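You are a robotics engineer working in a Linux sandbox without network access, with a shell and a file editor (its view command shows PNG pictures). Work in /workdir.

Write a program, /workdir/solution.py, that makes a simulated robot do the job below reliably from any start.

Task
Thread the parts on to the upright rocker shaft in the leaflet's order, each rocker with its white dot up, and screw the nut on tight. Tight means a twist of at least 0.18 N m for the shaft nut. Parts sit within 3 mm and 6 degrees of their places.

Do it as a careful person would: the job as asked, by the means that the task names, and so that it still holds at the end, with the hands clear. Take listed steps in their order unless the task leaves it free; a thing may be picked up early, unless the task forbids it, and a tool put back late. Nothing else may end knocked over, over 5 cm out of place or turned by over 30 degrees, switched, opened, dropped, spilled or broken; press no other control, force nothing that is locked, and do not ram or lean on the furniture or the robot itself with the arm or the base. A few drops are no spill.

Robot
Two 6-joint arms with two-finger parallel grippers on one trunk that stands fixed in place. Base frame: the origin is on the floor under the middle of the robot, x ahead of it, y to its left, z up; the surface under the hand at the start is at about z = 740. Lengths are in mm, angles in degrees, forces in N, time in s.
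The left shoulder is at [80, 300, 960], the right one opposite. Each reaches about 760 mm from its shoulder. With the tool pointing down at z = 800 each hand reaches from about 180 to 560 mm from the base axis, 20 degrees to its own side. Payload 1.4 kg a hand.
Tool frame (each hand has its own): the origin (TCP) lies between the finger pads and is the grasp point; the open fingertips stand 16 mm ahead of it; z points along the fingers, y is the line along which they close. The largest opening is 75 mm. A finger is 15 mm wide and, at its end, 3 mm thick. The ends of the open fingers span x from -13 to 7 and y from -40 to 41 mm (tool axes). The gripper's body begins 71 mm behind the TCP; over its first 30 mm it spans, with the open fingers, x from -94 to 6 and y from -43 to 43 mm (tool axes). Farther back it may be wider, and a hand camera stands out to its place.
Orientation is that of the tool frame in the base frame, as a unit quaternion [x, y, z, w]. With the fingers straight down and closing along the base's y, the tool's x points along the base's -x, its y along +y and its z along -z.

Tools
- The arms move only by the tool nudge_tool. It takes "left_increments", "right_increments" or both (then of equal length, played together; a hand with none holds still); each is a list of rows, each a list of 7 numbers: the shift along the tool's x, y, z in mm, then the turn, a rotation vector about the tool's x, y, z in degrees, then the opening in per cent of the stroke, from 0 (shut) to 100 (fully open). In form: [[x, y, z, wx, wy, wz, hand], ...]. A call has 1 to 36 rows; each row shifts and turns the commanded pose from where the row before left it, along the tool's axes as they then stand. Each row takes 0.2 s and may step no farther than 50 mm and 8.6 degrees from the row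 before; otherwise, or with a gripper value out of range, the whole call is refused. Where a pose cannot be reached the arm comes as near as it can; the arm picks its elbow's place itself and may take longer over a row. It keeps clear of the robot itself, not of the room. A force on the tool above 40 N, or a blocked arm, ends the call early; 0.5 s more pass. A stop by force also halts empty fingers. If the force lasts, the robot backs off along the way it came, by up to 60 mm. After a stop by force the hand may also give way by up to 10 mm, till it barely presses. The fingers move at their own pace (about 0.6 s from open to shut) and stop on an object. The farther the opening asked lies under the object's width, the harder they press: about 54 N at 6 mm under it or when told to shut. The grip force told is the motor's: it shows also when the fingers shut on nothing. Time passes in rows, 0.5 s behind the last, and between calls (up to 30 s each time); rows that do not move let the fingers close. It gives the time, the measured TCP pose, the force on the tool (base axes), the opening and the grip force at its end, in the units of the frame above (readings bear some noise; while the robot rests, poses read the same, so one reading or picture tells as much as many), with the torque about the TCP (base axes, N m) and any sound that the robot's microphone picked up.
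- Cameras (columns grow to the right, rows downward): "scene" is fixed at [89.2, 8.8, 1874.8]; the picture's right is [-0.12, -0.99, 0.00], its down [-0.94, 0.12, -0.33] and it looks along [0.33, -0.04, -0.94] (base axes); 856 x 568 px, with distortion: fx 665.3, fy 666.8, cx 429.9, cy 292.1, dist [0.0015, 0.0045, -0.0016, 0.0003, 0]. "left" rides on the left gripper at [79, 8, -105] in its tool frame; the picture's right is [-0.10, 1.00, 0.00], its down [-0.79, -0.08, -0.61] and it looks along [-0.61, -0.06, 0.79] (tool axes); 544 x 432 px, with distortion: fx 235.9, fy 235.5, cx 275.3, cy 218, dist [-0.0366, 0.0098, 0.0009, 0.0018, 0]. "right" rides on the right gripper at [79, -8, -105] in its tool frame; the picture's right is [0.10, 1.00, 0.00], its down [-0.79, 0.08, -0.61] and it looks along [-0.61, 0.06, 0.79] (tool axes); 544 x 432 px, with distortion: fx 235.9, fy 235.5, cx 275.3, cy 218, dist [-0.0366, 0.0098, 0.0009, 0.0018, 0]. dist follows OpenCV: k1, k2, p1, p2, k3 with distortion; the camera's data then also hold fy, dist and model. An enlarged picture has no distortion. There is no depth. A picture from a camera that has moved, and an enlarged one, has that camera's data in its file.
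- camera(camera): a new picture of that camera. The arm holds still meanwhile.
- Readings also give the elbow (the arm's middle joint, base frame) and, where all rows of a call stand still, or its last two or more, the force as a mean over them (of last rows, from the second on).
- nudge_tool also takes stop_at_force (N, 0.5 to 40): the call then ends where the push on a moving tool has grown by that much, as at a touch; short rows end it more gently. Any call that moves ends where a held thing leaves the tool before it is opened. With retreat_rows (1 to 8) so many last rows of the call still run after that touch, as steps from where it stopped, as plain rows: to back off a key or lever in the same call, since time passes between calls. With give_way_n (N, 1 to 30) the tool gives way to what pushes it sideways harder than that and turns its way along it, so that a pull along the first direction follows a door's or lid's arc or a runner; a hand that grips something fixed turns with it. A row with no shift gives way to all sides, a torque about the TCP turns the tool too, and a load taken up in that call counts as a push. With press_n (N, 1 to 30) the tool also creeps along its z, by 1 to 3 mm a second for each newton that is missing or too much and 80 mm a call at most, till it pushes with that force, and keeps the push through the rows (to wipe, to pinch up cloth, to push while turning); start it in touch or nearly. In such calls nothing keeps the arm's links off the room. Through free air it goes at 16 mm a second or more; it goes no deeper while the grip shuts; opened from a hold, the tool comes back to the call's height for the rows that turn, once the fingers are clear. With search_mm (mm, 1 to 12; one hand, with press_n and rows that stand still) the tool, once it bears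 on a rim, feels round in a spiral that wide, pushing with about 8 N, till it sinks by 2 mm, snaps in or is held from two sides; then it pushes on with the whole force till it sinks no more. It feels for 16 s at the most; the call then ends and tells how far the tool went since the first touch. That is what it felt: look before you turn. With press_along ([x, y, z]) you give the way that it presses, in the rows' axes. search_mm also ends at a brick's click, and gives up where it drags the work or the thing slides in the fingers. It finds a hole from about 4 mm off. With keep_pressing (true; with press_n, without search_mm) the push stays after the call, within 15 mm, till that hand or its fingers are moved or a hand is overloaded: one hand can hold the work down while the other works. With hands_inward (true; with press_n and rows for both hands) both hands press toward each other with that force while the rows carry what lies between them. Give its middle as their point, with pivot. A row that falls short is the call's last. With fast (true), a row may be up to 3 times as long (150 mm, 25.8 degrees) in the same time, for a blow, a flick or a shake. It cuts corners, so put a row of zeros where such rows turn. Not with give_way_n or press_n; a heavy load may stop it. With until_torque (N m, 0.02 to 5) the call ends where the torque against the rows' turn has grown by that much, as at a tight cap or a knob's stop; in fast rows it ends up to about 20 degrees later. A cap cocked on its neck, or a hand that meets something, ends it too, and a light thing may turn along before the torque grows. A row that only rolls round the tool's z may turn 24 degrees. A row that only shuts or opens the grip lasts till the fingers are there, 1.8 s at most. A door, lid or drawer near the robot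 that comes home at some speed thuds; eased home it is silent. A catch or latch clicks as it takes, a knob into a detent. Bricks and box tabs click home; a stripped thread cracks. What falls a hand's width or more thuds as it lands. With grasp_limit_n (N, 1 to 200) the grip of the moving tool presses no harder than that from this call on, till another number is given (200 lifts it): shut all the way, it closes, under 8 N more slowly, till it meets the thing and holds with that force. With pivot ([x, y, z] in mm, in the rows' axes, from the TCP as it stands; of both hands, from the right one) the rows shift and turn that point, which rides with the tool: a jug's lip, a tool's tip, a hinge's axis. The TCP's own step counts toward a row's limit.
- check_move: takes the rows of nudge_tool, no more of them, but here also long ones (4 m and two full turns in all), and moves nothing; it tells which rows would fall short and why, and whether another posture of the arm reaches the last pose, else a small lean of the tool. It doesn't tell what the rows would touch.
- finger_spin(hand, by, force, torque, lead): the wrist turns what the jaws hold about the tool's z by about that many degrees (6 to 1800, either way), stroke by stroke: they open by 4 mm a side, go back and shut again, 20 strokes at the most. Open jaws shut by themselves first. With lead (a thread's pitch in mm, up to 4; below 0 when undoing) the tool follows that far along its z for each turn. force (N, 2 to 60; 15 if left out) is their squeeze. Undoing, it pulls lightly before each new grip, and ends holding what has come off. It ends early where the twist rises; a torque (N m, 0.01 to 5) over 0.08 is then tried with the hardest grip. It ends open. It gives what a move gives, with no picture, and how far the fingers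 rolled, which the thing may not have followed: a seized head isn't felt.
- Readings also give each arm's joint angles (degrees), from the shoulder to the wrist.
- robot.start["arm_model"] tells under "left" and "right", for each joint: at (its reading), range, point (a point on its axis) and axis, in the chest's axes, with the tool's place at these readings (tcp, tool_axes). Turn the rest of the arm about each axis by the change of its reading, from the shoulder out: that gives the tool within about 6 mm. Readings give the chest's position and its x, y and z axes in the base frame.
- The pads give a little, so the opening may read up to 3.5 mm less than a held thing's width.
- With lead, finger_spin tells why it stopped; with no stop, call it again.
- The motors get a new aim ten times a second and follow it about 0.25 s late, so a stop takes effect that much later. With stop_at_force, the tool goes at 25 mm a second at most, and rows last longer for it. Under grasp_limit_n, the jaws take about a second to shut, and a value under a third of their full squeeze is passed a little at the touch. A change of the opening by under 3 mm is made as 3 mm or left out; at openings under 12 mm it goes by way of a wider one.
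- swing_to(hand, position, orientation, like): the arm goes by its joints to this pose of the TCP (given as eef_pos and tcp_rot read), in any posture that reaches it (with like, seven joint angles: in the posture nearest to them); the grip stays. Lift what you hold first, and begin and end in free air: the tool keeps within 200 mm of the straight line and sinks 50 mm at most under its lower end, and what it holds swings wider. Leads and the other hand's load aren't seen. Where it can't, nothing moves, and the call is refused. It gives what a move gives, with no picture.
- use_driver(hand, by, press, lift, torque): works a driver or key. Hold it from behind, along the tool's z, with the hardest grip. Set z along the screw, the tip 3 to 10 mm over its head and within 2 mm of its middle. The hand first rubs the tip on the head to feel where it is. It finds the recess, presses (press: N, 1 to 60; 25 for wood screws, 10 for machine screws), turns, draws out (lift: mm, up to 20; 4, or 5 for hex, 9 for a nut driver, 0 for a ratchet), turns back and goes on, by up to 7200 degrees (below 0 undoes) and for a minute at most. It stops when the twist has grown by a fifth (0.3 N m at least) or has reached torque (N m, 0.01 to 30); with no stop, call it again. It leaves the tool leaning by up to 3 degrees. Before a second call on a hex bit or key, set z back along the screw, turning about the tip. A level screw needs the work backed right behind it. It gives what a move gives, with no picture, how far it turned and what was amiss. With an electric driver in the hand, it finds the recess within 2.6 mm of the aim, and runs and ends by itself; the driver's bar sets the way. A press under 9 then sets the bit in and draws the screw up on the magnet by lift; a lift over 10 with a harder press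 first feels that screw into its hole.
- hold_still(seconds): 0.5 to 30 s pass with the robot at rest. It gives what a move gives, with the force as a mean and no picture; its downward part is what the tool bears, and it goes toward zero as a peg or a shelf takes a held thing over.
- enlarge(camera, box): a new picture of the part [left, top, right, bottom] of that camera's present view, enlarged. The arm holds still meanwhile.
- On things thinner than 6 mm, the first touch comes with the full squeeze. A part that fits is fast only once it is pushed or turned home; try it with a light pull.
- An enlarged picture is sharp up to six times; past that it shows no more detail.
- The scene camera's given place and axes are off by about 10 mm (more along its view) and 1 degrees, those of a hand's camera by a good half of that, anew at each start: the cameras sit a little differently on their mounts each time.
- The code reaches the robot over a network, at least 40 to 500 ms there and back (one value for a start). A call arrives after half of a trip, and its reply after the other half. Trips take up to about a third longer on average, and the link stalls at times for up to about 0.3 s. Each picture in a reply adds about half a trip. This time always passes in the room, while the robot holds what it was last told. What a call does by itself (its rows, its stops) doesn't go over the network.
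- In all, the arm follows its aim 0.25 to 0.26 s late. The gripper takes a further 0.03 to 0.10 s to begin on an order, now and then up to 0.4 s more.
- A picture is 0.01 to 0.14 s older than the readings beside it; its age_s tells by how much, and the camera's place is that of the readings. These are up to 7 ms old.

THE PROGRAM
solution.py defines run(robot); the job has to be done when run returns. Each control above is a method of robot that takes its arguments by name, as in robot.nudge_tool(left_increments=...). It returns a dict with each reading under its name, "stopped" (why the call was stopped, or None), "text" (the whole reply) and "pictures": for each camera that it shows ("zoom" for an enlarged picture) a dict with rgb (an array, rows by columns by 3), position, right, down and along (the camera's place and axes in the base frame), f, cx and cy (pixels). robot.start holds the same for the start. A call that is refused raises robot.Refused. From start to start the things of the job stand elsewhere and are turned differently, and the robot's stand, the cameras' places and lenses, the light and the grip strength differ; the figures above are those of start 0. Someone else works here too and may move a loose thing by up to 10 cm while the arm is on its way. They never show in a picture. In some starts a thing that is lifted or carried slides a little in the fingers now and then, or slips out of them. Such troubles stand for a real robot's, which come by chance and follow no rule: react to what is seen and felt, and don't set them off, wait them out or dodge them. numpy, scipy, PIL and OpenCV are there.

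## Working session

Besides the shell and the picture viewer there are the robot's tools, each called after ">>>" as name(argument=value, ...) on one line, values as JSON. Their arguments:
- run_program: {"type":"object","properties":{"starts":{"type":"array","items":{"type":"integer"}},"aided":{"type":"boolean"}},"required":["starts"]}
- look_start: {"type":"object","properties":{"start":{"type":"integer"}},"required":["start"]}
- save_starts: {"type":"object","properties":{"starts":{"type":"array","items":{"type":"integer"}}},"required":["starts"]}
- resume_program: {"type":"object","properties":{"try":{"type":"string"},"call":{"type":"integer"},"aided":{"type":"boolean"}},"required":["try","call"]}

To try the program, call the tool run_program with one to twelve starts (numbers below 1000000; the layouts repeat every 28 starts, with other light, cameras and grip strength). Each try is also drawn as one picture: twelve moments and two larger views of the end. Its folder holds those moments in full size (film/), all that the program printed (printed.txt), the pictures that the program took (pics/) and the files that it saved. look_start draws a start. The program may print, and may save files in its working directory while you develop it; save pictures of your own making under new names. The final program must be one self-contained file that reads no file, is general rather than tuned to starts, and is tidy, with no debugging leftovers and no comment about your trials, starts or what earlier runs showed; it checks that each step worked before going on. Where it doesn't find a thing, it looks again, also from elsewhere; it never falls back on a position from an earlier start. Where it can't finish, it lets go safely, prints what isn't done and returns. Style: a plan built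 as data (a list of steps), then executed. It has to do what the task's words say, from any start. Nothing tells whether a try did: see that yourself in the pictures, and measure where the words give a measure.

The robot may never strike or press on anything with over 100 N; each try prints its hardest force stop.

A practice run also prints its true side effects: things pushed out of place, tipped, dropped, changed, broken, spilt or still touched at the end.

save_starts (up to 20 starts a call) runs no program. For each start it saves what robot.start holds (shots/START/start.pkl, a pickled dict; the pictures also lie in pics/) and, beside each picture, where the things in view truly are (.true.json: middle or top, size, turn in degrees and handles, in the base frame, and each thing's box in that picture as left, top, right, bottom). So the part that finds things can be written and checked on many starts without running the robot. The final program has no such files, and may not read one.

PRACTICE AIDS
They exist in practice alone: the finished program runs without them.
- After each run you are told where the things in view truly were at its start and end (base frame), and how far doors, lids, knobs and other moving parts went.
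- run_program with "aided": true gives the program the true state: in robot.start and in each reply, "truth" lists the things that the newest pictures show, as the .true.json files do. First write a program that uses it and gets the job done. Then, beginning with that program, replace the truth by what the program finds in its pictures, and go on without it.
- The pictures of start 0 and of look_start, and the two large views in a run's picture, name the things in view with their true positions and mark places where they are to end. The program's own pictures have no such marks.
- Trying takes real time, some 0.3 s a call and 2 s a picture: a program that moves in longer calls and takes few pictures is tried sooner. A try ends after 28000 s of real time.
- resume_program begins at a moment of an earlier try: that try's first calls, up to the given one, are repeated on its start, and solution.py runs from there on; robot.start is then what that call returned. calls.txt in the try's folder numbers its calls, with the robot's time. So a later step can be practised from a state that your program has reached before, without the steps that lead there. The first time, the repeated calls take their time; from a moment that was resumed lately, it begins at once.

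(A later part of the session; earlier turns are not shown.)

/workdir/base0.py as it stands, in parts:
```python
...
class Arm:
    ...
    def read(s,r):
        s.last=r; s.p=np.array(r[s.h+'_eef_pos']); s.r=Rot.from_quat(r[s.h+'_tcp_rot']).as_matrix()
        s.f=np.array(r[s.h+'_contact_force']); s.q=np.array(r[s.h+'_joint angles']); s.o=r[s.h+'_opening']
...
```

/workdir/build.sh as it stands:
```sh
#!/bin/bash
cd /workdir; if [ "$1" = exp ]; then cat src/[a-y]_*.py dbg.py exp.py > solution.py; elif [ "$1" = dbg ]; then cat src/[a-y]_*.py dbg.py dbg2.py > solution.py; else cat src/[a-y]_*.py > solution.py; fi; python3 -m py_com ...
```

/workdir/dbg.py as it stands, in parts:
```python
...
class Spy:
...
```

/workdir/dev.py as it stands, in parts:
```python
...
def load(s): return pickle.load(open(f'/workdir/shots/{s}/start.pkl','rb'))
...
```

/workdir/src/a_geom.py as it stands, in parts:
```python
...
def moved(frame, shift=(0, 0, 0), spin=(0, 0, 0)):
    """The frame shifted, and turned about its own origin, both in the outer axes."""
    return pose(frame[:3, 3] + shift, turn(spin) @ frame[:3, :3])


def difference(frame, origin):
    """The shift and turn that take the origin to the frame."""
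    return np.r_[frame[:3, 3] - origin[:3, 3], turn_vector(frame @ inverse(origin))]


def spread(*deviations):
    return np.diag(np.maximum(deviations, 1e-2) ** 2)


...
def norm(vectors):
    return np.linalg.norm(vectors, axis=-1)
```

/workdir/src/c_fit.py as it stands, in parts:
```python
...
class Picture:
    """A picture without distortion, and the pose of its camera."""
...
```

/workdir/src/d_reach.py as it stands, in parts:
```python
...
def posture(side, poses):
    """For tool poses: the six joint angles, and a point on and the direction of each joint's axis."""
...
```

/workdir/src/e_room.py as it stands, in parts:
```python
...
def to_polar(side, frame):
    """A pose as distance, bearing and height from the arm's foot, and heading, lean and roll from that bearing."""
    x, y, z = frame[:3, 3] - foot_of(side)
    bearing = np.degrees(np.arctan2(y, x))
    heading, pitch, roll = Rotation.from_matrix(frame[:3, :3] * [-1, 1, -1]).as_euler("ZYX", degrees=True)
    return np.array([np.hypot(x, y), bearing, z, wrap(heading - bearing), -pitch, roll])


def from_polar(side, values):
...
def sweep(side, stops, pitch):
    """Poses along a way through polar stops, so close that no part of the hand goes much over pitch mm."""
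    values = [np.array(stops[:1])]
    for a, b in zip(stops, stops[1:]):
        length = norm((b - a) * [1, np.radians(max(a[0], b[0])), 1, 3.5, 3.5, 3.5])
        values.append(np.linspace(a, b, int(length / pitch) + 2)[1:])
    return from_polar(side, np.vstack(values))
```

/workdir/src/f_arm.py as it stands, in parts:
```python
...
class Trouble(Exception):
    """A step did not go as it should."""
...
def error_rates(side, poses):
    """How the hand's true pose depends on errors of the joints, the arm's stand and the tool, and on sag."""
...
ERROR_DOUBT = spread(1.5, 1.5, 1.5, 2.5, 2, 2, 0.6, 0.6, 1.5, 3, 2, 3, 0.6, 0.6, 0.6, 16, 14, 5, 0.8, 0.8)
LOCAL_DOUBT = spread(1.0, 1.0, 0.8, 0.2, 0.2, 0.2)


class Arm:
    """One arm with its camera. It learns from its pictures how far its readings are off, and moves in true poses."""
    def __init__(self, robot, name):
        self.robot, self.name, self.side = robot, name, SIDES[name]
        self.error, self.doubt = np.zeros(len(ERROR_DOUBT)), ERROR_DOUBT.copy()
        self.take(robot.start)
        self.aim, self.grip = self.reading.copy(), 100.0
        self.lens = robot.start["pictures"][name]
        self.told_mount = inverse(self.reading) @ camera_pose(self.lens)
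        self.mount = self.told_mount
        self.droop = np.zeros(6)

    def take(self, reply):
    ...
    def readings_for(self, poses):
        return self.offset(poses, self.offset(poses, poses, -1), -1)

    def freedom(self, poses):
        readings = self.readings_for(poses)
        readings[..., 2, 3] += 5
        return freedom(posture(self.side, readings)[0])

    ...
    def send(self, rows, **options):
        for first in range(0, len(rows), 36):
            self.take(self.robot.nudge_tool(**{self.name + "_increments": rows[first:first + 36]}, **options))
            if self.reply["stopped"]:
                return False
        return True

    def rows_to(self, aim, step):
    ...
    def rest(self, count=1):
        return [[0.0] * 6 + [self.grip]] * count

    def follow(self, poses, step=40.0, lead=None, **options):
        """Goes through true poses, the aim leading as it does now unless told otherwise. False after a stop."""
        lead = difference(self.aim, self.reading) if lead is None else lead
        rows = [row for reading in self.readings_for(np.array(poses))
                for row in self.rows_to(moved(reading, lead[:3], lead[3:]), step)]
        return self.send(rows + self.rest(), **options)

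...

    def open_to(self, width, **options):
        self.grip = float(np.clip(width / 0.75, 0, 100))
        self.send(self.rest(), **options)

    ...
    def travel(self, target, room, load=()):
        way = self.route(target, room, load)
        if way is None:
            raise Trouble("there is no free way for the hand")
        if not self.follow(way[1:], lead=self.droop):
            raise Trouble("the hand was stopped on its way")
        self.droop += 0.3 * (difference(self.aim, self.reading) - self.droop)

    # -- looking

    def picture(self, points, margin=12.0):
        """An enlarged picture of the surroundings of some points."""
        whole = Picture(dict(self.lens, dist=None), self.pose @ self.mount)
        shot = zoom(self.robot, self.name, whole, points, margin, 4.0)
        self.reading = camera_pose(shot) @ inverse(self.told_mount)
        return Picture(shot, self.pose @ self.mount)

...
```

View /workdir/view/a.png

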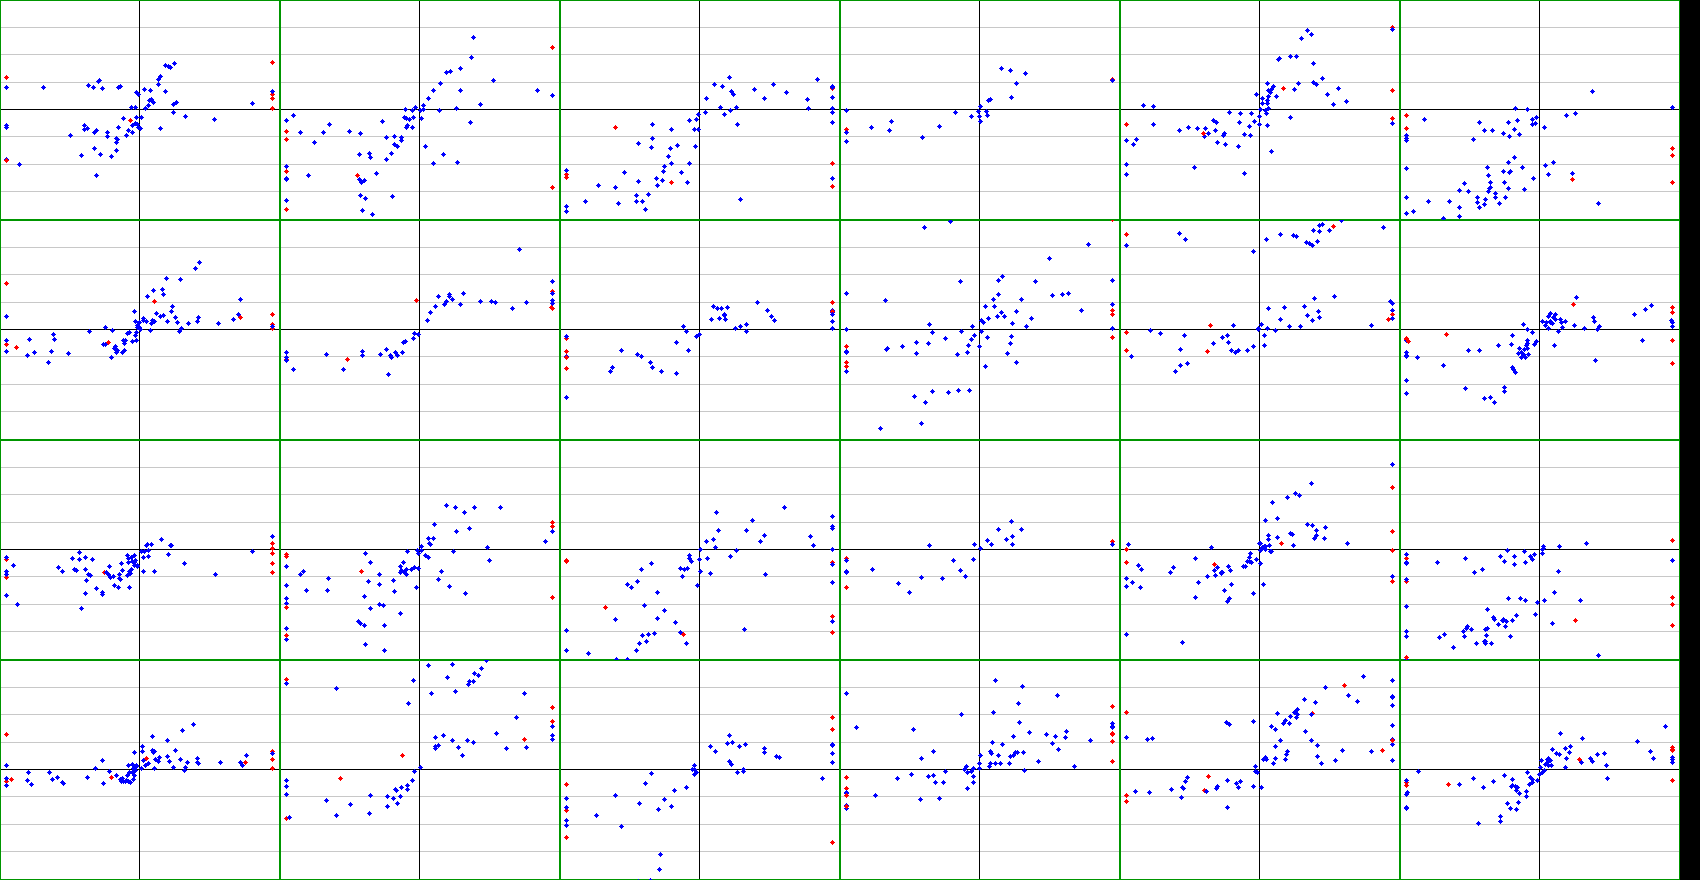

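```bash
cd /workdir && cat > t17.py <<'E'
from dev import *
log=pickle.load(open(f'runs/015_start2/lag.pkl','rb'))
for i,l in enumerate(log):
    if l[0]==-1 or i<30:
        A,Q0,Q=[posture(l[0],l[k])[0] for k in (1,2,3)]
        print(i,l[0],l[6],l[8],'dq',(Q-Q0).round(1),'lead',(A-Q).round(1),'q',Q.round(0))
E
python3 t17.py | cut -c1-190
```

```text
0 1 False 40 dq [-0.1 -2.   3.4 -2.6  3.3  2.7] lead [0. 0. 0. 0. 0. 0.] q [-15.  20. 105.  42.  98.  20.]
1 1 True 4 dq [-0.1 -0.6  0.7  0.2  1.1  0.5] lead [-1.2 -0.9  0.3  0.2 -0.2 -0.3] q [-16.  19. 106.  42.  99.  20.]
2 1 True 4 dq [-0.3 -2.6  1.3  0.2 -0.4 -1.3] lead [ 0.  -0.6  0.4 -0.2 -0.2 -0.4] q [-16.  17. 107.  42.  98.  19.]
3 1 True 4 dq [-0.  -3.2  3.1 -2.9  0.  -1.4] lead [ 0.3 -0.4  0.2 -0.3 -0.4 -0.5] q [-16.  14. 110.  39.  98.  17.]
4 1 True 12 dq [ 0.  -0.9  1.1 -0.9  0.1 -0.5] lead [ 0.5 -0.2  0.  -0.3  0.2 -0.2] q [-16.  13. 111.  38.  98.  17.]
5 1 True 12 dq [-1.   0.5 -0.9  0.3 -1.3 -0.4] lead [ 0.4  0.8 -0.5 -0.1 -0.3 -0.4] q [-17.  13. 110.  39.  97.  17.]
6 1 True 12 dq [-0.3 -0.2  3.3 -2.3  0.1 -0.1] lead [ 0.3  0.   0.  -0.4 -0.7 -0.5] q [-17.  13. 114.  36.  97.  16.]
7 1 True 4 dq [-0.4  0.1 -0.2  0.1 -0.6 -0.7] lead [ 0.3  0.5 -0.7  0.2 -0.4 -0.2] q [-18.  13. 113.  37.  97.  16.]
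8 1 True 4 dq [-1.8 -0.2  0.2  0.  -1.8 -1. ] lead [ 0.4 -0.  -0.  -0.  -0.3 -0.4] q [-19.  13. 114.  37.  95.  15.]
9 1 True 40 dq [ -8.    6.1 -17.3  10.2  -3.9 -10. ] lead [ 0.6  1.1 -1.2  0.5 -0.3 -0.1] q [-43.  24.  71.  64.  85. -15.]
10 1 True 12 dq [ 4.3 -3.7  5.9 -4.5  2.5  1.1] lead [ 0.9 -0.1 -0.2 -0.   0.1 -0.1] q [-39.  20.  77.  60.  87. -14.]
11 1 True 12 dq [-0.4  0.3 -1.1  0.7 -1.1 -0.4] lead [ 0.3  1.3 -1.4  0.7 -0.4 -0.5] q [-39.  21.  76.  60.  86. -14.]
12 1 True 4 dq [ 0.1  0.1 -0.1  0.1 -0.1 -0.4] lead [ 0.8  0.7 -0.2 -0.1  0.2  0. ] q [-39.  21.  76.  60.  86. -14.]
13 1 True 4 dq [-0.   0.2 -0.5  0.2  0.3  0.1] lead [ 0.8  0.7 -0.4 -0.  -0.1 -0.3] q [-39.  21.  76.  61.  86. -14.]
14 1 True 4 dq [-1.  -0.1  0.8  0.6 -1.2 -1.6] lead [ 0.4 -0.2 -0.1  0.5 -0.5 -0.2] q [-40.  21.  76.  61.  85. -16.]
15 1 True 12 dq [-2.  -0.5 -1.2  0.8 -3.2 -5.6] lead [ 0.4 -0.5 -0.6  0.2 -0.5 -0.3] q [-42.  20.  75.  62.  82. -22.]
16 1 True 4 dq [ 0.  -0.3  0.1 -0.1 -0.   0.1] lead [ 0.6 -0.2 -1.   0.8 -0.3 -0.3] q [-42.  20.  75.  62.  82. -21.]
17 1 True 4 dq [ 0.1  0.1 -0.1  0.2  0.3 -0.7] lead [ 0.5 -0.  -0.9  0.7 -0.3 -0.4] q [-42.  20.  75.  62.  82. -22.]
18 1 True 40 dq [  6.1  -9.8  30.5 -15.7  -1.2  -4.6] lead [ 0.9 -0.6  0.4 -0.4 -0.4 -0.3] q [-36.  10. 106.  46.  81. -27.]
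19 1 True 4 dq [ 0.1 -1.7  2.3 -1.2  0.1  0.1] lead [ 0.8 -0.4  0.3 -0.5 -0.2 -0.1] q [-35.   9. 108.  45.  81. -27.]
20 1 True 12 dq [-1.5 -4.3  7.9 -5.7 -3.1 -3.9] lead [ 0.4 -0.2  0.2 -0.4 -0.6 -0.6] q [-37.   4. 116.  40.  78. -31.]
21 1 True 4 dq [-0.2 -0.1  0.1 -0.  -0.4 -0. ] lead [ 0.4 -0.3 -0.1  0.1 -0.6 -0.2] q [-37.   4. 116.  40.  78. -31.]
22 1 True 4 dq [-6.3 -0.4  1.7 -0.1 -6.5 -5.6] lead [ 0.4  0.   0.2 -0.1 -0.6 -0.5] q [-43.   4. 118.  39.  71. -36.]
23 1 True 4 dq [-1.8  0.6  4.2 -2.4  0.3 -3.3] lead [ 0.5  0.9 -0.  -0.2  0.2 -0.2] q [-45.   4. 122.  37.  71. -39.]
24 1 True 4 dq [ 0.2  0.1  0.1 -0.7  1.3 -0.7] lead [ 0.8  0.3 -0.2 -0.1  0.5  0. ] q [-45.   5. 122.  36.  73. -40.]
25 1 True 12 dq [-1.7 -2.5  4.1 -5.4 -2.   1.3] lead [ 0.5 -0.4  0.4 -0.6 -0.4  0.3] q [-47.   2. 126.  31.  70. -39.]
26 1 True 4 dq [-3.3 -2.4 -0.7  4.6 -0.9 -5.9] lead [ 0.4 -0.3 -0.7  0.5 -0.4 -0.5] q [-50.  -0. 125.  35.  70. -45.]
27 1 False 40 dq [ 2.   0.3 -4.3 11.9  6.3  1.7] lead [0. 0. 0. 0. 0. 0.] q [-35.  10. 100.  36.  88.  -8.]
28 1 True 12 dq [-1.4 -2.2  4.6 -4.5 -1.2 -8.9] lead [-0.3 -1.2  0.4  3.6 -0.2 -1.9] q [-36.   8. 105.  32.  86. -17.]
29 1 True 4 dq [-4.2 -4.5  6.3 -5.2 -0.4  1. ] lead [-0.3 -1.3  0.   3.9  0.3 -1.5] q [-41.   4. 111.  27.  86. -16.]
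81 -1 True 40 dq [-12.   -6.1   4.5  -3.8   3.7   7. ] lead [-0.3 -0.5  0.5 -0.7  0.2  0.4] q [-38.   7. 109.  46.  96.  19.]
82 -1 True 4 dq [-0.1 -0.7  0.3  0.1 -0.1  0. ] lead [-0.4 -0.5  0.4 -0.   0.   0.3] q [-38.   7. 110.  46.  96.  19.]
83 -1 True 12 dq [-0.4 -1.2  0.5  0.9 -1.   0.1] lead [-0.3 -0.5  0.3  0.1 -0.2  0.1] q [-39.   5. 110.  47.  95.  19.]
84 -1 True 12 dq [ 1.3  2.4 -1.4  0.5  0.8  0.6] lead [-0.   0.4 -0.5  0.2  0.1  0. ] q [-37.   8. 109.  48.  96.  20.]
85 -1 True 12 dq [-2.2  2.7  1.3 -7.3  1.4 -3.7] lead [-0.4  0.5  0.5 -0.6  0.2 -0.5] q [-39.  11. 110.  40.  98.  16.]
86 -1 True 12 dq [ 0.4  0.   1.5 -0.5  1.6  1. ] lead [ 0.2 -0.1 -0.  -0.   0.2  0.1] q [-39.  11. 111.  40.  99.  17.]
87 -1 True 4 dq [ -0.8  -0.2   9.7 -10.4   0.9   2.6] lead [-0.3 -0.2  0.  -0.   0.4  0.3] q [-40.  10. 121.  29. 100.  20.]
88 -1 True 4 dq [-3.9 -3.1  0.5 -0.1 -3.4  0.2] lead [-0.4 -0.7  0.3  0.2 -0.5  0.1] q [-44.   7. 122.  29.  97.  20.]
89 -1 True 12 dq [ 0.4  0.7 -1.9  1.9 -1.1  1.4] lead [-0.   0.6 -0.8  0.6 -0.3  0.2] q [-43.   8. 120.  31.  96.  22.]
90 -1 True 40 dq [  4.1  -1.6 -11.9  19.5  -1.6  -8.8] lead [ 0.3 -0.5 -0.7  0.4  0.1 -0.2] q [-36.   2.  99.  70.  91.   5.]
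91 -1 True 4 dq [ 2.3  0.3 -0.9  2.   0.   0.5] lead [ 0.1  0.6 -0.6  0.7 -0.4  0.1] q [-34.   2.  98.  72.  91.   5.]
92 -1 True 4 dq [ 0.2  0.3  0.1 -0.1 -0.   0.2] lead [ 0.2  0.6 -0.8  0.5  0.1  0.3] q [-34.   3.  98.  72.  91.   5.]
93 -1 True 4 dq [-0.2  1.3 -1.3 -0.  -2.   0.2] lead [-0.3  0.5 -0.5 -0.3 -0.4  0.2] q [-34.   4.  97.  72.  89.   6.]
94 -1 True 12 dq [-0.3  0.   0.1 -0.1 -0.2 -0.2] lead [-0.4  0.4 -0.4 -0.2 -0.4 -0.2] q [-34.   4.  97.  72.  88.   5.]
95 -1 True 4 dq [ 0.1 -0.3  1.  -1.4  0.1  0.6] lead [-0.2 -0.4  0.  -0.1 -0.3  0.1] q [-34.   4.  98.  70.  89.   6.]
96 -1 True 12 dq [ 2.6 -0.3  1.7 -4.4  1.7  3.8] lead [ 0.2 -0.5  0.3 -0.4  0.6  0.2] q [-31.   3. 100.  66.  90.  10.]
97 -1 True 12 dq [ 0.  -6.7  4.3 -1.3  6.7  4.6] lead [-0.2 -0.4  0.1 -0.3  0.4  0.1] q [-31.  -3. 104.  65.  97.  14.]
98 -1 True 4 dq [-2.9  0.4 -0.7  0.3 -1.5 -3.2] lead [-0.5  0.6 -0.7  0.2 -0.6 -0.5] q [-34.  -3. 103.  65.  95.  11.]
99 -1 True 40 dq [ -3.4   7.1  -4.8 -13.   -1.2  -2.7] lead [-0.3  0.4 -0.2 -0.6 -0.4 -0.1] q [-44.  16.  89.  29.  94.   3.]
100 -1 True 4 dq [ 0.9  1.7 -4.1  1.4  4.4  0.3] lead [ 0.2  0.5 -0.4  0.2  0.5  0.2] q [-43.  17.  85.  30.  98.   4.]
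101 -1 True 12 dq [-0.1 -4.   4.   1.6 -1.7  4.1] lead [-0.4 -0.6  0.3  0.6 -0.7  0.1] q [-43.  13.  89.  32.  96.   8.]
102 -1 True 4 dq [-5.7 -1.3 -1.9  6.9 -2.9 -3.9] lead [-0.2 -0.4 -0.7  0.5 -0.1 -0.2] q [-49.  12.  87.  39.  94.   4.]
103 -1 True 4 dq [-2.7 -0.2  4.9 -7.4 -0.9 -0.7] lead [-0.4 -0.2  0.4 -0.4 -0.1 -0.1] q [-52.  12.  92.  31.  93.   3.]
104 -1 True 12 dq [-0.3 -0.4  1.2 -0.9  0.4  0.2] lead [-0.5 -0.5  0.1 -0.2 -0.3  0.1] q [-52.  12.  93.  31.  93.   3.]
105 -1 True 12 dq [-0.3 -2.3  1.3  0.4 -0.7  0.3] lead [-0.4 -0.5  0.1  0.3 -0.2  0.1] q [-52.   9.  95.  31.  92.   4.]
106 -1 True 4 dq [ 1.3  3.9 -9.1 10.2  3.3  0.4] lead [ 0.   0.9 -1.2  0.9  0.1  0.2] q [-51.  13.  85.  41.  96.   4.]
107 -1 True 4 dq [-0.3  0.3 -0.4 -0.3  0.2 -1.4] lead [-0.2  0.5 -0.   0.1  0.  -0.4] q [-51.  13.  85.  41.  96.   3.]
108 -1 True 40 dq [  2.8  -0.6  20.  -25.5  -7.4  -3.7] lead [ 0.2  0.5  0.3 -0.3 -0.1 -0.2] q [-45.   7. 131.  -9.  83.  -5.]
109 -1 True 4 dq [ 0.3  0.3  0.2 -1.4  1.2 -0.3] lead [ 0.1  0.5  0.2 -0.4  0.  -0.3] q [-45.   7. 131. -11.  84.  -6.]
110 -1 True 12 dq [-0.1 -0.  -0.   0.1 -0.1  0.1] lead [ 0.2 -0.2  0.4  0.2  0.4  0.1] q [-45.   7. 131. -11.  84.  -6.]
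111 -1 True 4 dq [-0.1 -0.1  0.4  0.   0.2  0.3] lead [ 0.  -0.8  0.4  0.4 -0.1  0. ] q [-45.   7. 132. -11.  85.  -5.]
112 -1 True 4 dq [-2.1 -4.5  5.7 -2.4 -1.8 -1.8] lead [-0.6 -0.5  0.3 -0.4 -0.8 -0.4] q [-47.   2. 138. -13.  83.  -7.]
113 -1 True 4 dq [-0.4 -0.6  0.4 -0.  -0.3  0.6] lead [-0.3 -0.4  0.2 -0.1 -0.4 -0. ] q [-47.   2. 138. -13.  83.  -6.]
114 -1 True 4 dq [ -0.7   5.6   1.9 -12.1  -2.1   2.9] lead [-0.3  0.5  0.2 -0.8 -0.1  0.4] q [-48.   7. 140. -25.  80.  -3.]
115 -1 True 4 dq [-2.4  1.8 -2.   0.8 -3.3 -0.1] lead [-0.2  0.5 -0.4  0.3 -0.  -0.1] q [-50.   9. 138. -24.  77.  -4.]
116 -1 True 4 dq [-0.2  0.  -0.4  0.8  0.5 -0.1] lead [-0.2  0.3 -0.8  0.9 -0.  -0.2] q [-51.   9. 138. -23.  78.  -4.]
117 -1 True 40 dq [  4.    7.8 -12.5   8.3  -9.4 -10.2] lead [ 0.1  0.7 -0.4  0.3 -0.4 -0.2] q [-44.  24. 115. -10.  58. -23.]
118 -1 True 4 dq [-0.3  0.8 -0.5  0.3 -0.8 -0.1] lead [-0.1  0.5  0.1 -0.3  0.1  0.1] q [-44.  25. 114. -10.  57. -23.]
119 -1 True 4 dq [-1.7 -0.2  0.2  1.1 -0.4 -0.6] lead [-0.4 -0.5  0.4 -0.1 -0.4  0.1] q [-46.  25. 114.  -9.  57. -24.]
120 -1 True 12 dq [ 0.7  4.4 -7.9  2.7  1.4 -0.4] lead [ 0.1  0.6 -0.5  0.4  0.3  0. ] q [-45.  29. 106.  -6.  58. -24.]
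121 -1 True 12 dq [-0. -0.  0.  0. -0. -0.] lead [-0.1  0.6 -0.1  0.1  0.  -0.4] q [-45.  29. 106.  -6.  58. -24.]
122 -1 True 4 dq [ 0.3 -0.1  0.6 -0.1  0.3 -0.6] lead [ 0.2 -0.1  0.2  0.6  0.4 -0.3] q [-45.  29. 107.  -6.  59. -25.]
123 -1 True 4 dq [-0.   0.1 -0.5  1.4  0.5  0. ] lead [ 0.   0.2 -0.2  0.   0.2  0.2] q [-45.  29. 107.  -5.  59. -25.]
124 -1 True 4 dq [ 0.  -0.1  0.1  0.7  1.2 -0.9] lead [ 0.  -0.4 -0.1  0.5  0.3 -0.3] q [-45.  29. 107.  -4.  60. -26.]
125 -1 True 4 dq [ 1.6 -1.5  2.1 -1.6  3.5  1.5] lead [ 0.2 -0.7  0.2 -0.2  0.5  0.2] q [-43.  27. 109.  -5.  64. -24.]
126 -1 True 40 dq [  5.6   3.6 -25.7  35.2   6.6   0.6] lead [ 0.   0.4 -0.5  0.3  0.3  0.5] q [-32.  24.  69.  64.  79. -25.]
127 -1 True 4 dq [  4.9  11.5 -24.4  21.6   7.9   2.8] lead [ 0.1  0.5 -0.1  0.   0.2  0.4] q [-27.  36.  44.  85.  86. -22.]
128 -1 True 12 dq [ 1.   1.6 -2.7  1.7  1.1  0.5] lead [ 0.1  1.5 -2.3  1.6  0.6  0.6] q [-26.  38.  42.  87.  88. -22.]
129 -1 True 12 dq [ 0.1  2.3 -2.8  0.6  1.3  0.1] lead [  0.1  10.  -15.8   5.8   2.2  -0.3] q [-26.  40.  39.  88.  89. -22.]
130 -1 True 12 dq [ 1.4 -5.5  7.8 -3.5  3.4 -0.1] lead [ 0.1  4.9 -7.9  1.9  2.3 -0.4] q [-25.  34.  47.  84.  92. -22.]
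131 -1 True 4 dq [ 1.6 -5.3  3.9 -0.3 -3.9 -3.4] lead [ 0.1  4.5 -6.1  1.   1.7 -0.9] q [-23.  29.  50.  84.  88. -25.]
132 -1 True 12 dq [-3.1  0.4 -1.4  2.7 -6.1 -2.2] lead [-0.2  6.5 -7.9  2.2  1.5 -0.7] q [-26.  29.  49.  87.  82. -27.]
133 -1 True 4 dq [-2.5  1.7  0.6 -2.9 -4.2 -4.2] lead [-0.1  6.8 -8.3  2.   1.7 -0.5] q [-29.  31.  50.  84.  78. -32.]
134 -1 True 12 dq [-1.5 -4.6 13.5 -5.7  1.5  1.8] lead [-0.   4.3 -5.8  0.7  2.4  0. ] q [-30.  26.  63.  78.  80. -30.]
135 -1 True 40 dq [ -9.6 -14.6  26.1 -32.9 -12.1   7.4] lead [ 0.8  3.5 -2.1 -2.2  1.7 -0.6] q [-49.  -8. 120.  15.  57. -20.]
136 -1 True 12 dq [ 0.6  3.9 -4.4  1.3  3.  -4.1] lead [ 1.2  4.6 -4.  -0.4  2.5 -1.2] q [-48.  -4. 115.  17.  60. -24.]
137 -1 True 4 dq [-0.1  1.4 -1.6  0.9 -0.2 -0. ] lead [ 0.9  4.4 -3.6 -0.7  1.6 -1.3] q [-48.  -3. 114.  18.  59. -24.]
138 -1 True 12 dq [-0.3 -0.   0.3 -0.4 -0.2 -0.1] lead [ 0.7  3.4 -2.2 -2.1  1.8 -0.7] q [-48.  -3. 114.  17.  59. -25.]
139 -1 True 4 dq [ 0.6 -0.6  0.2 -0.   1.9 -0.4] lead [ 1.1  3.2 -2.4 -1.7  1.9 -1.3] q [-48.  -4. 114.  17.  61. -25.]
140 -1 True 4 dq [ 0.3 -0.2 -0.1  0.5  0.1 -0.2] lead [ 0.9  3.5 -3.  -1.1  1.6 -1.3] q [-47.  -4. 114.  18.  61. -25.]
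141 -1 True 4 dq [-0.4 -0.2  0.1  0.8 -0.7 -1.2] lead [ 0.6  3.5 -3.1 -1.1  1.7 -1.1] q [-48.  -4. 114.  18.  60. -26.]
142 -1 True 4 dq [ 0.1  0.1 -0.4 -0.3  0.   0. ] lead [ 0.6  4.1 -3.5 -1.1  1.5 -1.1] q [-48.  -4. 114.  18.  60. -26.]
143 -1 True 4 dq [-0.   0.1  0.1 -0.3 -0.1  0.1] lead [ 0.7  4.4 -3.8 -1.3  1.9 -1.1] q [-48.  -4. 114.  18.  60. -26.]
144 -1 True 40 dq [-0.7  8.9 -5.9 11.8  0.4 17.4] lead [-0.2  4.9 -5.  -0.2  1.9 -0.2] q [-37.  14.  99.  52.  93.  19.]
145 -1 True 12 dq [ 0.2  0.  -0.7  0.4  0.4  1.3] lead [ 0.3  3.7 -4.7 -0.1  2.5  0. ] q [-37.  14.  98.  52.  94.  20.]
146 -1 True 12 dq [ 0.6 -0.9  0.1  0.1  0.3  1.7] lead [ 0.4  3.4 -4.  -0.4  2.4  0. ] q [-36.  14.  98.  52.  94.  22.]
147 -1 True 4 dq [ 0.5 -0.3  0.  -0.2  0.2  0.7] lead [ 0.3  3.7 -4.  -0.5  2.2 -0.3] q [-36.  13.  98.  52.  94.  23.]
148 -1 True 12 dq [-0.   0.1 -0.7  1.2  0.2 -0. ] lead [ 0.2  4.5 -4.7 -0.3  2.4 -0.5] q [-36.  13.  98.  53.  94.  23.]
149 -1 True 4 dq [-4.9 -6.8  4.1 -0.7  0.5 -7.4] lead [ 0.2  3.4 -3.2 -1.2  2.  -0.4] q [-41.   7. 102.  53.  95.  15.]
150 -1 True 12 dq [-0.1 -0.1  0.7 -1.2 -0.  -0.2] lead [ 0.1  3.4 -3.  -1.8  1.9 -0.4] q [-41.   6. 102.  52.  95.  15.]
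151 -1 True 4 dq [-0.1 -0.  -0.4  0.2  0.  -0.1] lead [ 0.1  3.7 -3.8 -1.2  1.8 -0.7] q [-41.   6. 102.  52.  95.  15.]
152 -1 True 12 dq [-0.5  0.  -1.   1.7 -0.  -0.1] lead [ 0.3  4.1 -4.3 -0.6  2.  -0.4] q [-41.   6. 101.  54.  95.  15.]
153 -1 True 40 dq [ -0.1  24.2 -29.4   3.9   1.2   6.3] lead [ 0.5  5.7 -7.9  2.   2.3  0.3] q [-41.  31.  72.  57.  96.  21.]
154 -1 True 12 dq [-0.8 -1.2  4.2 -3.3 -1.1  0.1] lead [-0.   3.6 -6.   0.5  1.7 -0.5] q [-42.  30.  76.  54.  95.  21.]
155 -1 True 4 dq [ 2.5 -0.7 -0.2  0.8  5.7  3.3] lead [ 0.6  3.9 -6.7  1.3  2.4 -0.2] q [-40.  29.  76.  55. 101.  25.]
156 -1 True 4 dq [-1.  -1.6  1.8 -1.5 -1.4 -0.1] lead [ 0.   4.1 -6.3  0.9  1.6 -0.3] q [-41.  27.  77.  53.  99.  25.]
157 -1 True 12 dq [-0.3 -0.6  1.9 -1.6 -1.6  0.1] lead [-0.1  3.9 -5.5  0.1  1.4 -0.2] q [-41.  27.  79.  52.  98.  25.]
158 -1 True 4 dq [ 0.6  0.1 -0.6 -0.2 -0.1  0.1] lead [ 0.3  4.3 -6.4  0.4  1.6 -0.5] q [-40.  27.  79.  52.  98.  25.]
159 -1 True 12 dq [-0.3 -0.1 -0.1 -0.3 -0.6 -0. ] lead [ 0.2  4.7 -6.8  0.9  1.7 -0.5] q [-41.  27.  79.  51.  97.  25.]
160 -1 True 12 dq [-0.  -1.1  2.6 -2.   0.3  0.1] lead [-0.1  3.2 -4.8 -0.3  1.8 -0.8] q [-41.  26.  81.  49.  97.  25.]
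161 -1 True 12 dq [ 2.7 -4.6  8.2 -2.4  3.4  2.3] lead [ 0.3  3.7 -4.7 -0.3  2.3 -0.6] q [-38.  21.  89.  47. 101.  27.]
```

```bash
cd /workdir && cat > t17.py <<'E'
from dev import *
for s in (2,12):
  log=pickle.load(open(f'runs/015_start{s}/lag.pkl','rb'))
  for side in (1,-1):
    L=[l for l in log if l[0]==side]; segs=[[]]
    for l in L:
        if not l[6] or freedom(posture(side,l[1])[0])<-3: segs.append([])
        else: segs[-1].append(l)
    L=max(segs,key=len); L=L if L is segs[0] else segs[0] if len(segs[0])>20 else L
    A,Q0,Q=[np.array([posture(side,l[k])[0] for l in L]) for k in (1,2,3)]
    J=np.array([error_rates(side,l[3])[:,:6] for l in L]); sg=np.array([-side,1,-1,1,side*-1,1])
    # numerical sign check
    dq=Q-Q0; dx=np.array([difference(l[3],l[2]) for l in L]); m=np.abs(dq).max(1)<4
    sg=np.linalg.lstsq(np.vstack([j*d for j,d in zip(J[m],dq[m])]),dx[m].ravel(),rcond=None)[0]
    def res(p): return (np.clip(Q0,A-p[:6]-abs(p[6:]),A-p[:6]+abs(p[6:]))-Q)
    p=least_squares(lambda p:res(p).ravel(),np.r_[np.zeros(6),np.full(6,.3)]).x; r=res(p)
    e=np.einsum('nij,nj->ni',J,r*sg); e0=np.array([difference(l[1],l[3]) for l in L])
    print(s,side,len(L),L is segs[0],'sg',sg.round(1),'off',p[:6],'d',p[6:],'rms',r.std(0)); print('    mm',e.std(0),'const lead',e0.std(0),e0.mean(0),'lag1 corr',[round(np.corrcoef(e[1:,k],e[:-1,k])[0,1],2) for k in range(3)])
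E
python3 t17.py | cut -c1-220
```

```text
2 1 53 False sg [-1.  1.  1.  1.  1. -1.] off [-0.25 -0.82 -0.99  5.25  0.11 -1.45] d [0.33 0.62 0.81 0.55 0.56 0.38] rms [0.2  0.52 0.62 0.61 0.44 0.36]
    mm [2.61 1.96 2.78 0.47 0.44 0.23] const lead [2.64 1.3  3.31 0.29 0.38 0.24] [-14.16  -6.39   2.57  -1.19   3.28  -0.91] lag1 corr [np.float64(0.65), np.float64(0.6), np.float64(0.3)]
2 -1 46 True sg [ 1.  1.  1.  1. -1.  1.] off [-0.1   0.01 -0.17  0.03 -0.01 -0.03] d [0.24 0.53 0.41 0.38 0.28 0.21] rms [0.1  0.15 0.21 0.23 0.21 0.13]
    mm [0.5  0.81 1.21 0.18 0.19 0.17] const lead [1.5  1.32 2.65 0.34 0.37 0.27] [-0.42 -0.55  0.06  0.02 -0.02 -0.12] lag1 corr [np.float64(-0.43), np.float64(0.03), np.float64(0.04)]
12 1 27 True sg [-1.   1.   1.   1.   1.  -1.1] off [-0.14  0.1  -0.08 -0.09 -0.12 -0.09] d [0.15 0.52 0.34 0.32 0.32 0.14] rms [0.11 0.18 0.27 0.19 0.15 0.13]
    mm [0.64 0.78 0.79 0.17 0.14 0.13] const lead [1.01 1.24 2.88 0.38 0.34 0.24] [-0.    0.92  0.5   0.01 -0.28 -0.04] lag1 corr [np.float64(0.19), np.float64(-0.06), np.float64(0.11)]
12 -1 46 True sg [ 1.  1.  1.  1. -1.  1.] off [-0.02  0.06 -0.17  0.05 -0.    0.02] d [0.16 0.55 0.49 0.35 0.35 0.28] rms [0.08 0.22 0.26 0.23 0.15 0.15]
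    mm [0.86 0.8  1.64 0.2  0.2  0.15] const lead [1.61 1.52 2.71 0.37 0.35 0.31] [-0.12 -0.23  0.11  0.   -0.02 -0.08] lag1 corr [np.float64(0.0), np.float64(-0.02), np.float64(-0.15)]
```

```bash
cd /workdir
python3 - <<'E'
s=open('/workdir/src/f_arm.py').read()
s=s.replace("""LOCAL_DOUBT = spread(1.0, 1.0, 0.8, 0.2, 0.2, 0.2)
""","""LOCAL_DOUBT = spread(1.0, 1.0, 0.8, 0.2, 0.2, 0.2)
FRICTION = np.array([0.18, 0.53, 0.42, 0.35, 0.32, 0.2])     # degrees by which each joint trails its aim
""")
s=s.replace("        self.droop = np.zeros(6)\n","")
i=s.index("    def follow("); j=s.index("    def open_to(")
s=s[:i]+'''    def leading(self, reading, way):
        """The aim that brings the hand to a reading while its joints move this way."""
        signs = np.array([-self.side, 1, 1, 1, self.side, -self.side])
        lead = error_rates(self.side, reading)[:, :6] @ (signs * FRICTION * np.tanh(way / 0.2))
        return moved(reading, lead[:3], lead[3:])

    def follow(self, poses, step=40.0, free=True, **options):
        """Goes through true poses; False after a stop. A free move also shows where the robot's own aim lies."""
        readings = self.readings_for(np.array(poses))
        ways = np.diff(posture(self.side, np.array([self.reading, *readings]))[0], axis=0)
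        rows = [row for reading, way in zip(readings, ways) for row in self.rows_to(self.leading(reading, way), step)]
        if not self.send(rows + self.rest(), **options):
            return False
        if free:
            miss = difference(readings[-1], self.reading)
            trust = 1.0 if norm(miss[:3]) > 4.5 or norm(miss[3:]) > 1.2 else 0.15
            self.aim = moved(self.aim, -trust * miss[:3], -trust * miss[3:])
        return True

    def move(self, poses, step=40.0, **options):
        if not self.follow(poses, step, **options):
            raise Trouble(f"the {self.name} hand was stopped: {self.reply['stopped']}")

    def miss(self, target):
        return difference(target, self.pose)

    def settle(self, target, within=1.2, tries=4, **options):
        for _ in range(tries):
            if norm(self.miss(target)[:3]) < within and norm(self.miss(target)[3:]) < 0.7 * within:
                break
            self.move([target], 10.0, **options)

'''+s[j:]
i=s.index("        if not self.follow(way[1:], lead=self.droop):"); j=s.index("    # -- looking")
s=s[:i]+"        self.move(way[1:])\n\n"+s[j:]
open('/workdir/src/f_arm.py','w').write(s)
E
cat > t18.py <<'E'
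from dev import *
for v in ([200,0,40,0,20,0],[220,0,40,0,15,0],[230,0,50,0,20,0],[250,0,60,0,25,0],[230,50,-10,0,10,0],[180,0,30,0,10,0]):
    T=from_polar(1,v)[0]; a,p,_=posture(1,T); print(v,a,freedom(a),p[2].round(),p[3].round())
E
python3 t18.py
```

```text
[200, 0, 40, 0, 20, 0] [  0.   -24.6  119.07  65.48  90.     0.  ] 16.51892396035646 [ -30.  300. 1200.] [ 219.  300. 1241.]
[220, 0, 40, 0, 15, 0] [  0.   -15.47 112.63  67.79  90.     0.  ] 14.21407254701829 [  10.  300. 1214.] [ 260.  300. 1243.]
[230, 0, 50, 0, 20, 0] [  0.   -17.67 112.49  65.14  90.     0.  ] 16.864895247733088 [  -0.  300. 1212.] [ 249.  300. 1251.]
[250, 0, 60, 0, 25, 0] [  0.   -17.65 111.2   61.4   90.     0.  ] 20.601115378032617 [  -0.  300. 1212.] [ 248.  300. 1256.]
[230, 50, -10, 0, 10, 0] [-50.    -8.57 118.44  60.08  90.     0.  ] 21.915484268832998 [  48.  285. 1221.] [ 209.  477. 1194.]
[180, 0, 30, 0, 10, 0] [  0.   -19.81 117.69  72.07  90.     0.  ] 9.932597114391683 [  -9.  300. 1208.] [ 242.  300. 1234.]
```

```bash
cd /workdir && cat > exp.py <<'E'
def run(robot):
    robot=Spy(robot); arms=[Arm(robot,'left'),Arm(robot,'right')]
    for a in arms:
        s=to_polar(a.side,a.pose); up=np.array([s[0],s[1],50,0,35,0]); inn=np.array([230,s[1],50,0,20,0]); out=np.array([230,70*a.side,50,0,20,0])
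        W=sweep(a.side,[s,up,inn,out],28); a.move(W[1:]); print(a.miss(W[-1]),a.freedom(W).min())
    r=robot.camera(camera='scene'); T=r['truth']; whole=r['pictures']['scene']; pic=Picture(whole); Z=[]; done=[]
    for t in T:
        if t['centre'][2]>800 or 'box' not in t: continue
        c=np.array([(t['box'][0]+t['box'][2])/2,(t['box'][1]+t['box'][3])/2])
        if any((np.abs(c-d)<[48,25]).all() for d in done): continue
        c=np.clip(c,[72,48],[856-72,568-48]); done.append(c); Z.append(robot.enlarge(camera='scene',box=np.r_[c-[71,47],c+[72,48]].astype(int).tolist())['pictures']['zoom'])
    pickle.dump((whole,Z,T),open('survey.pkl','wb'))
E
./build.sh exp
```

```text
(no output)
```

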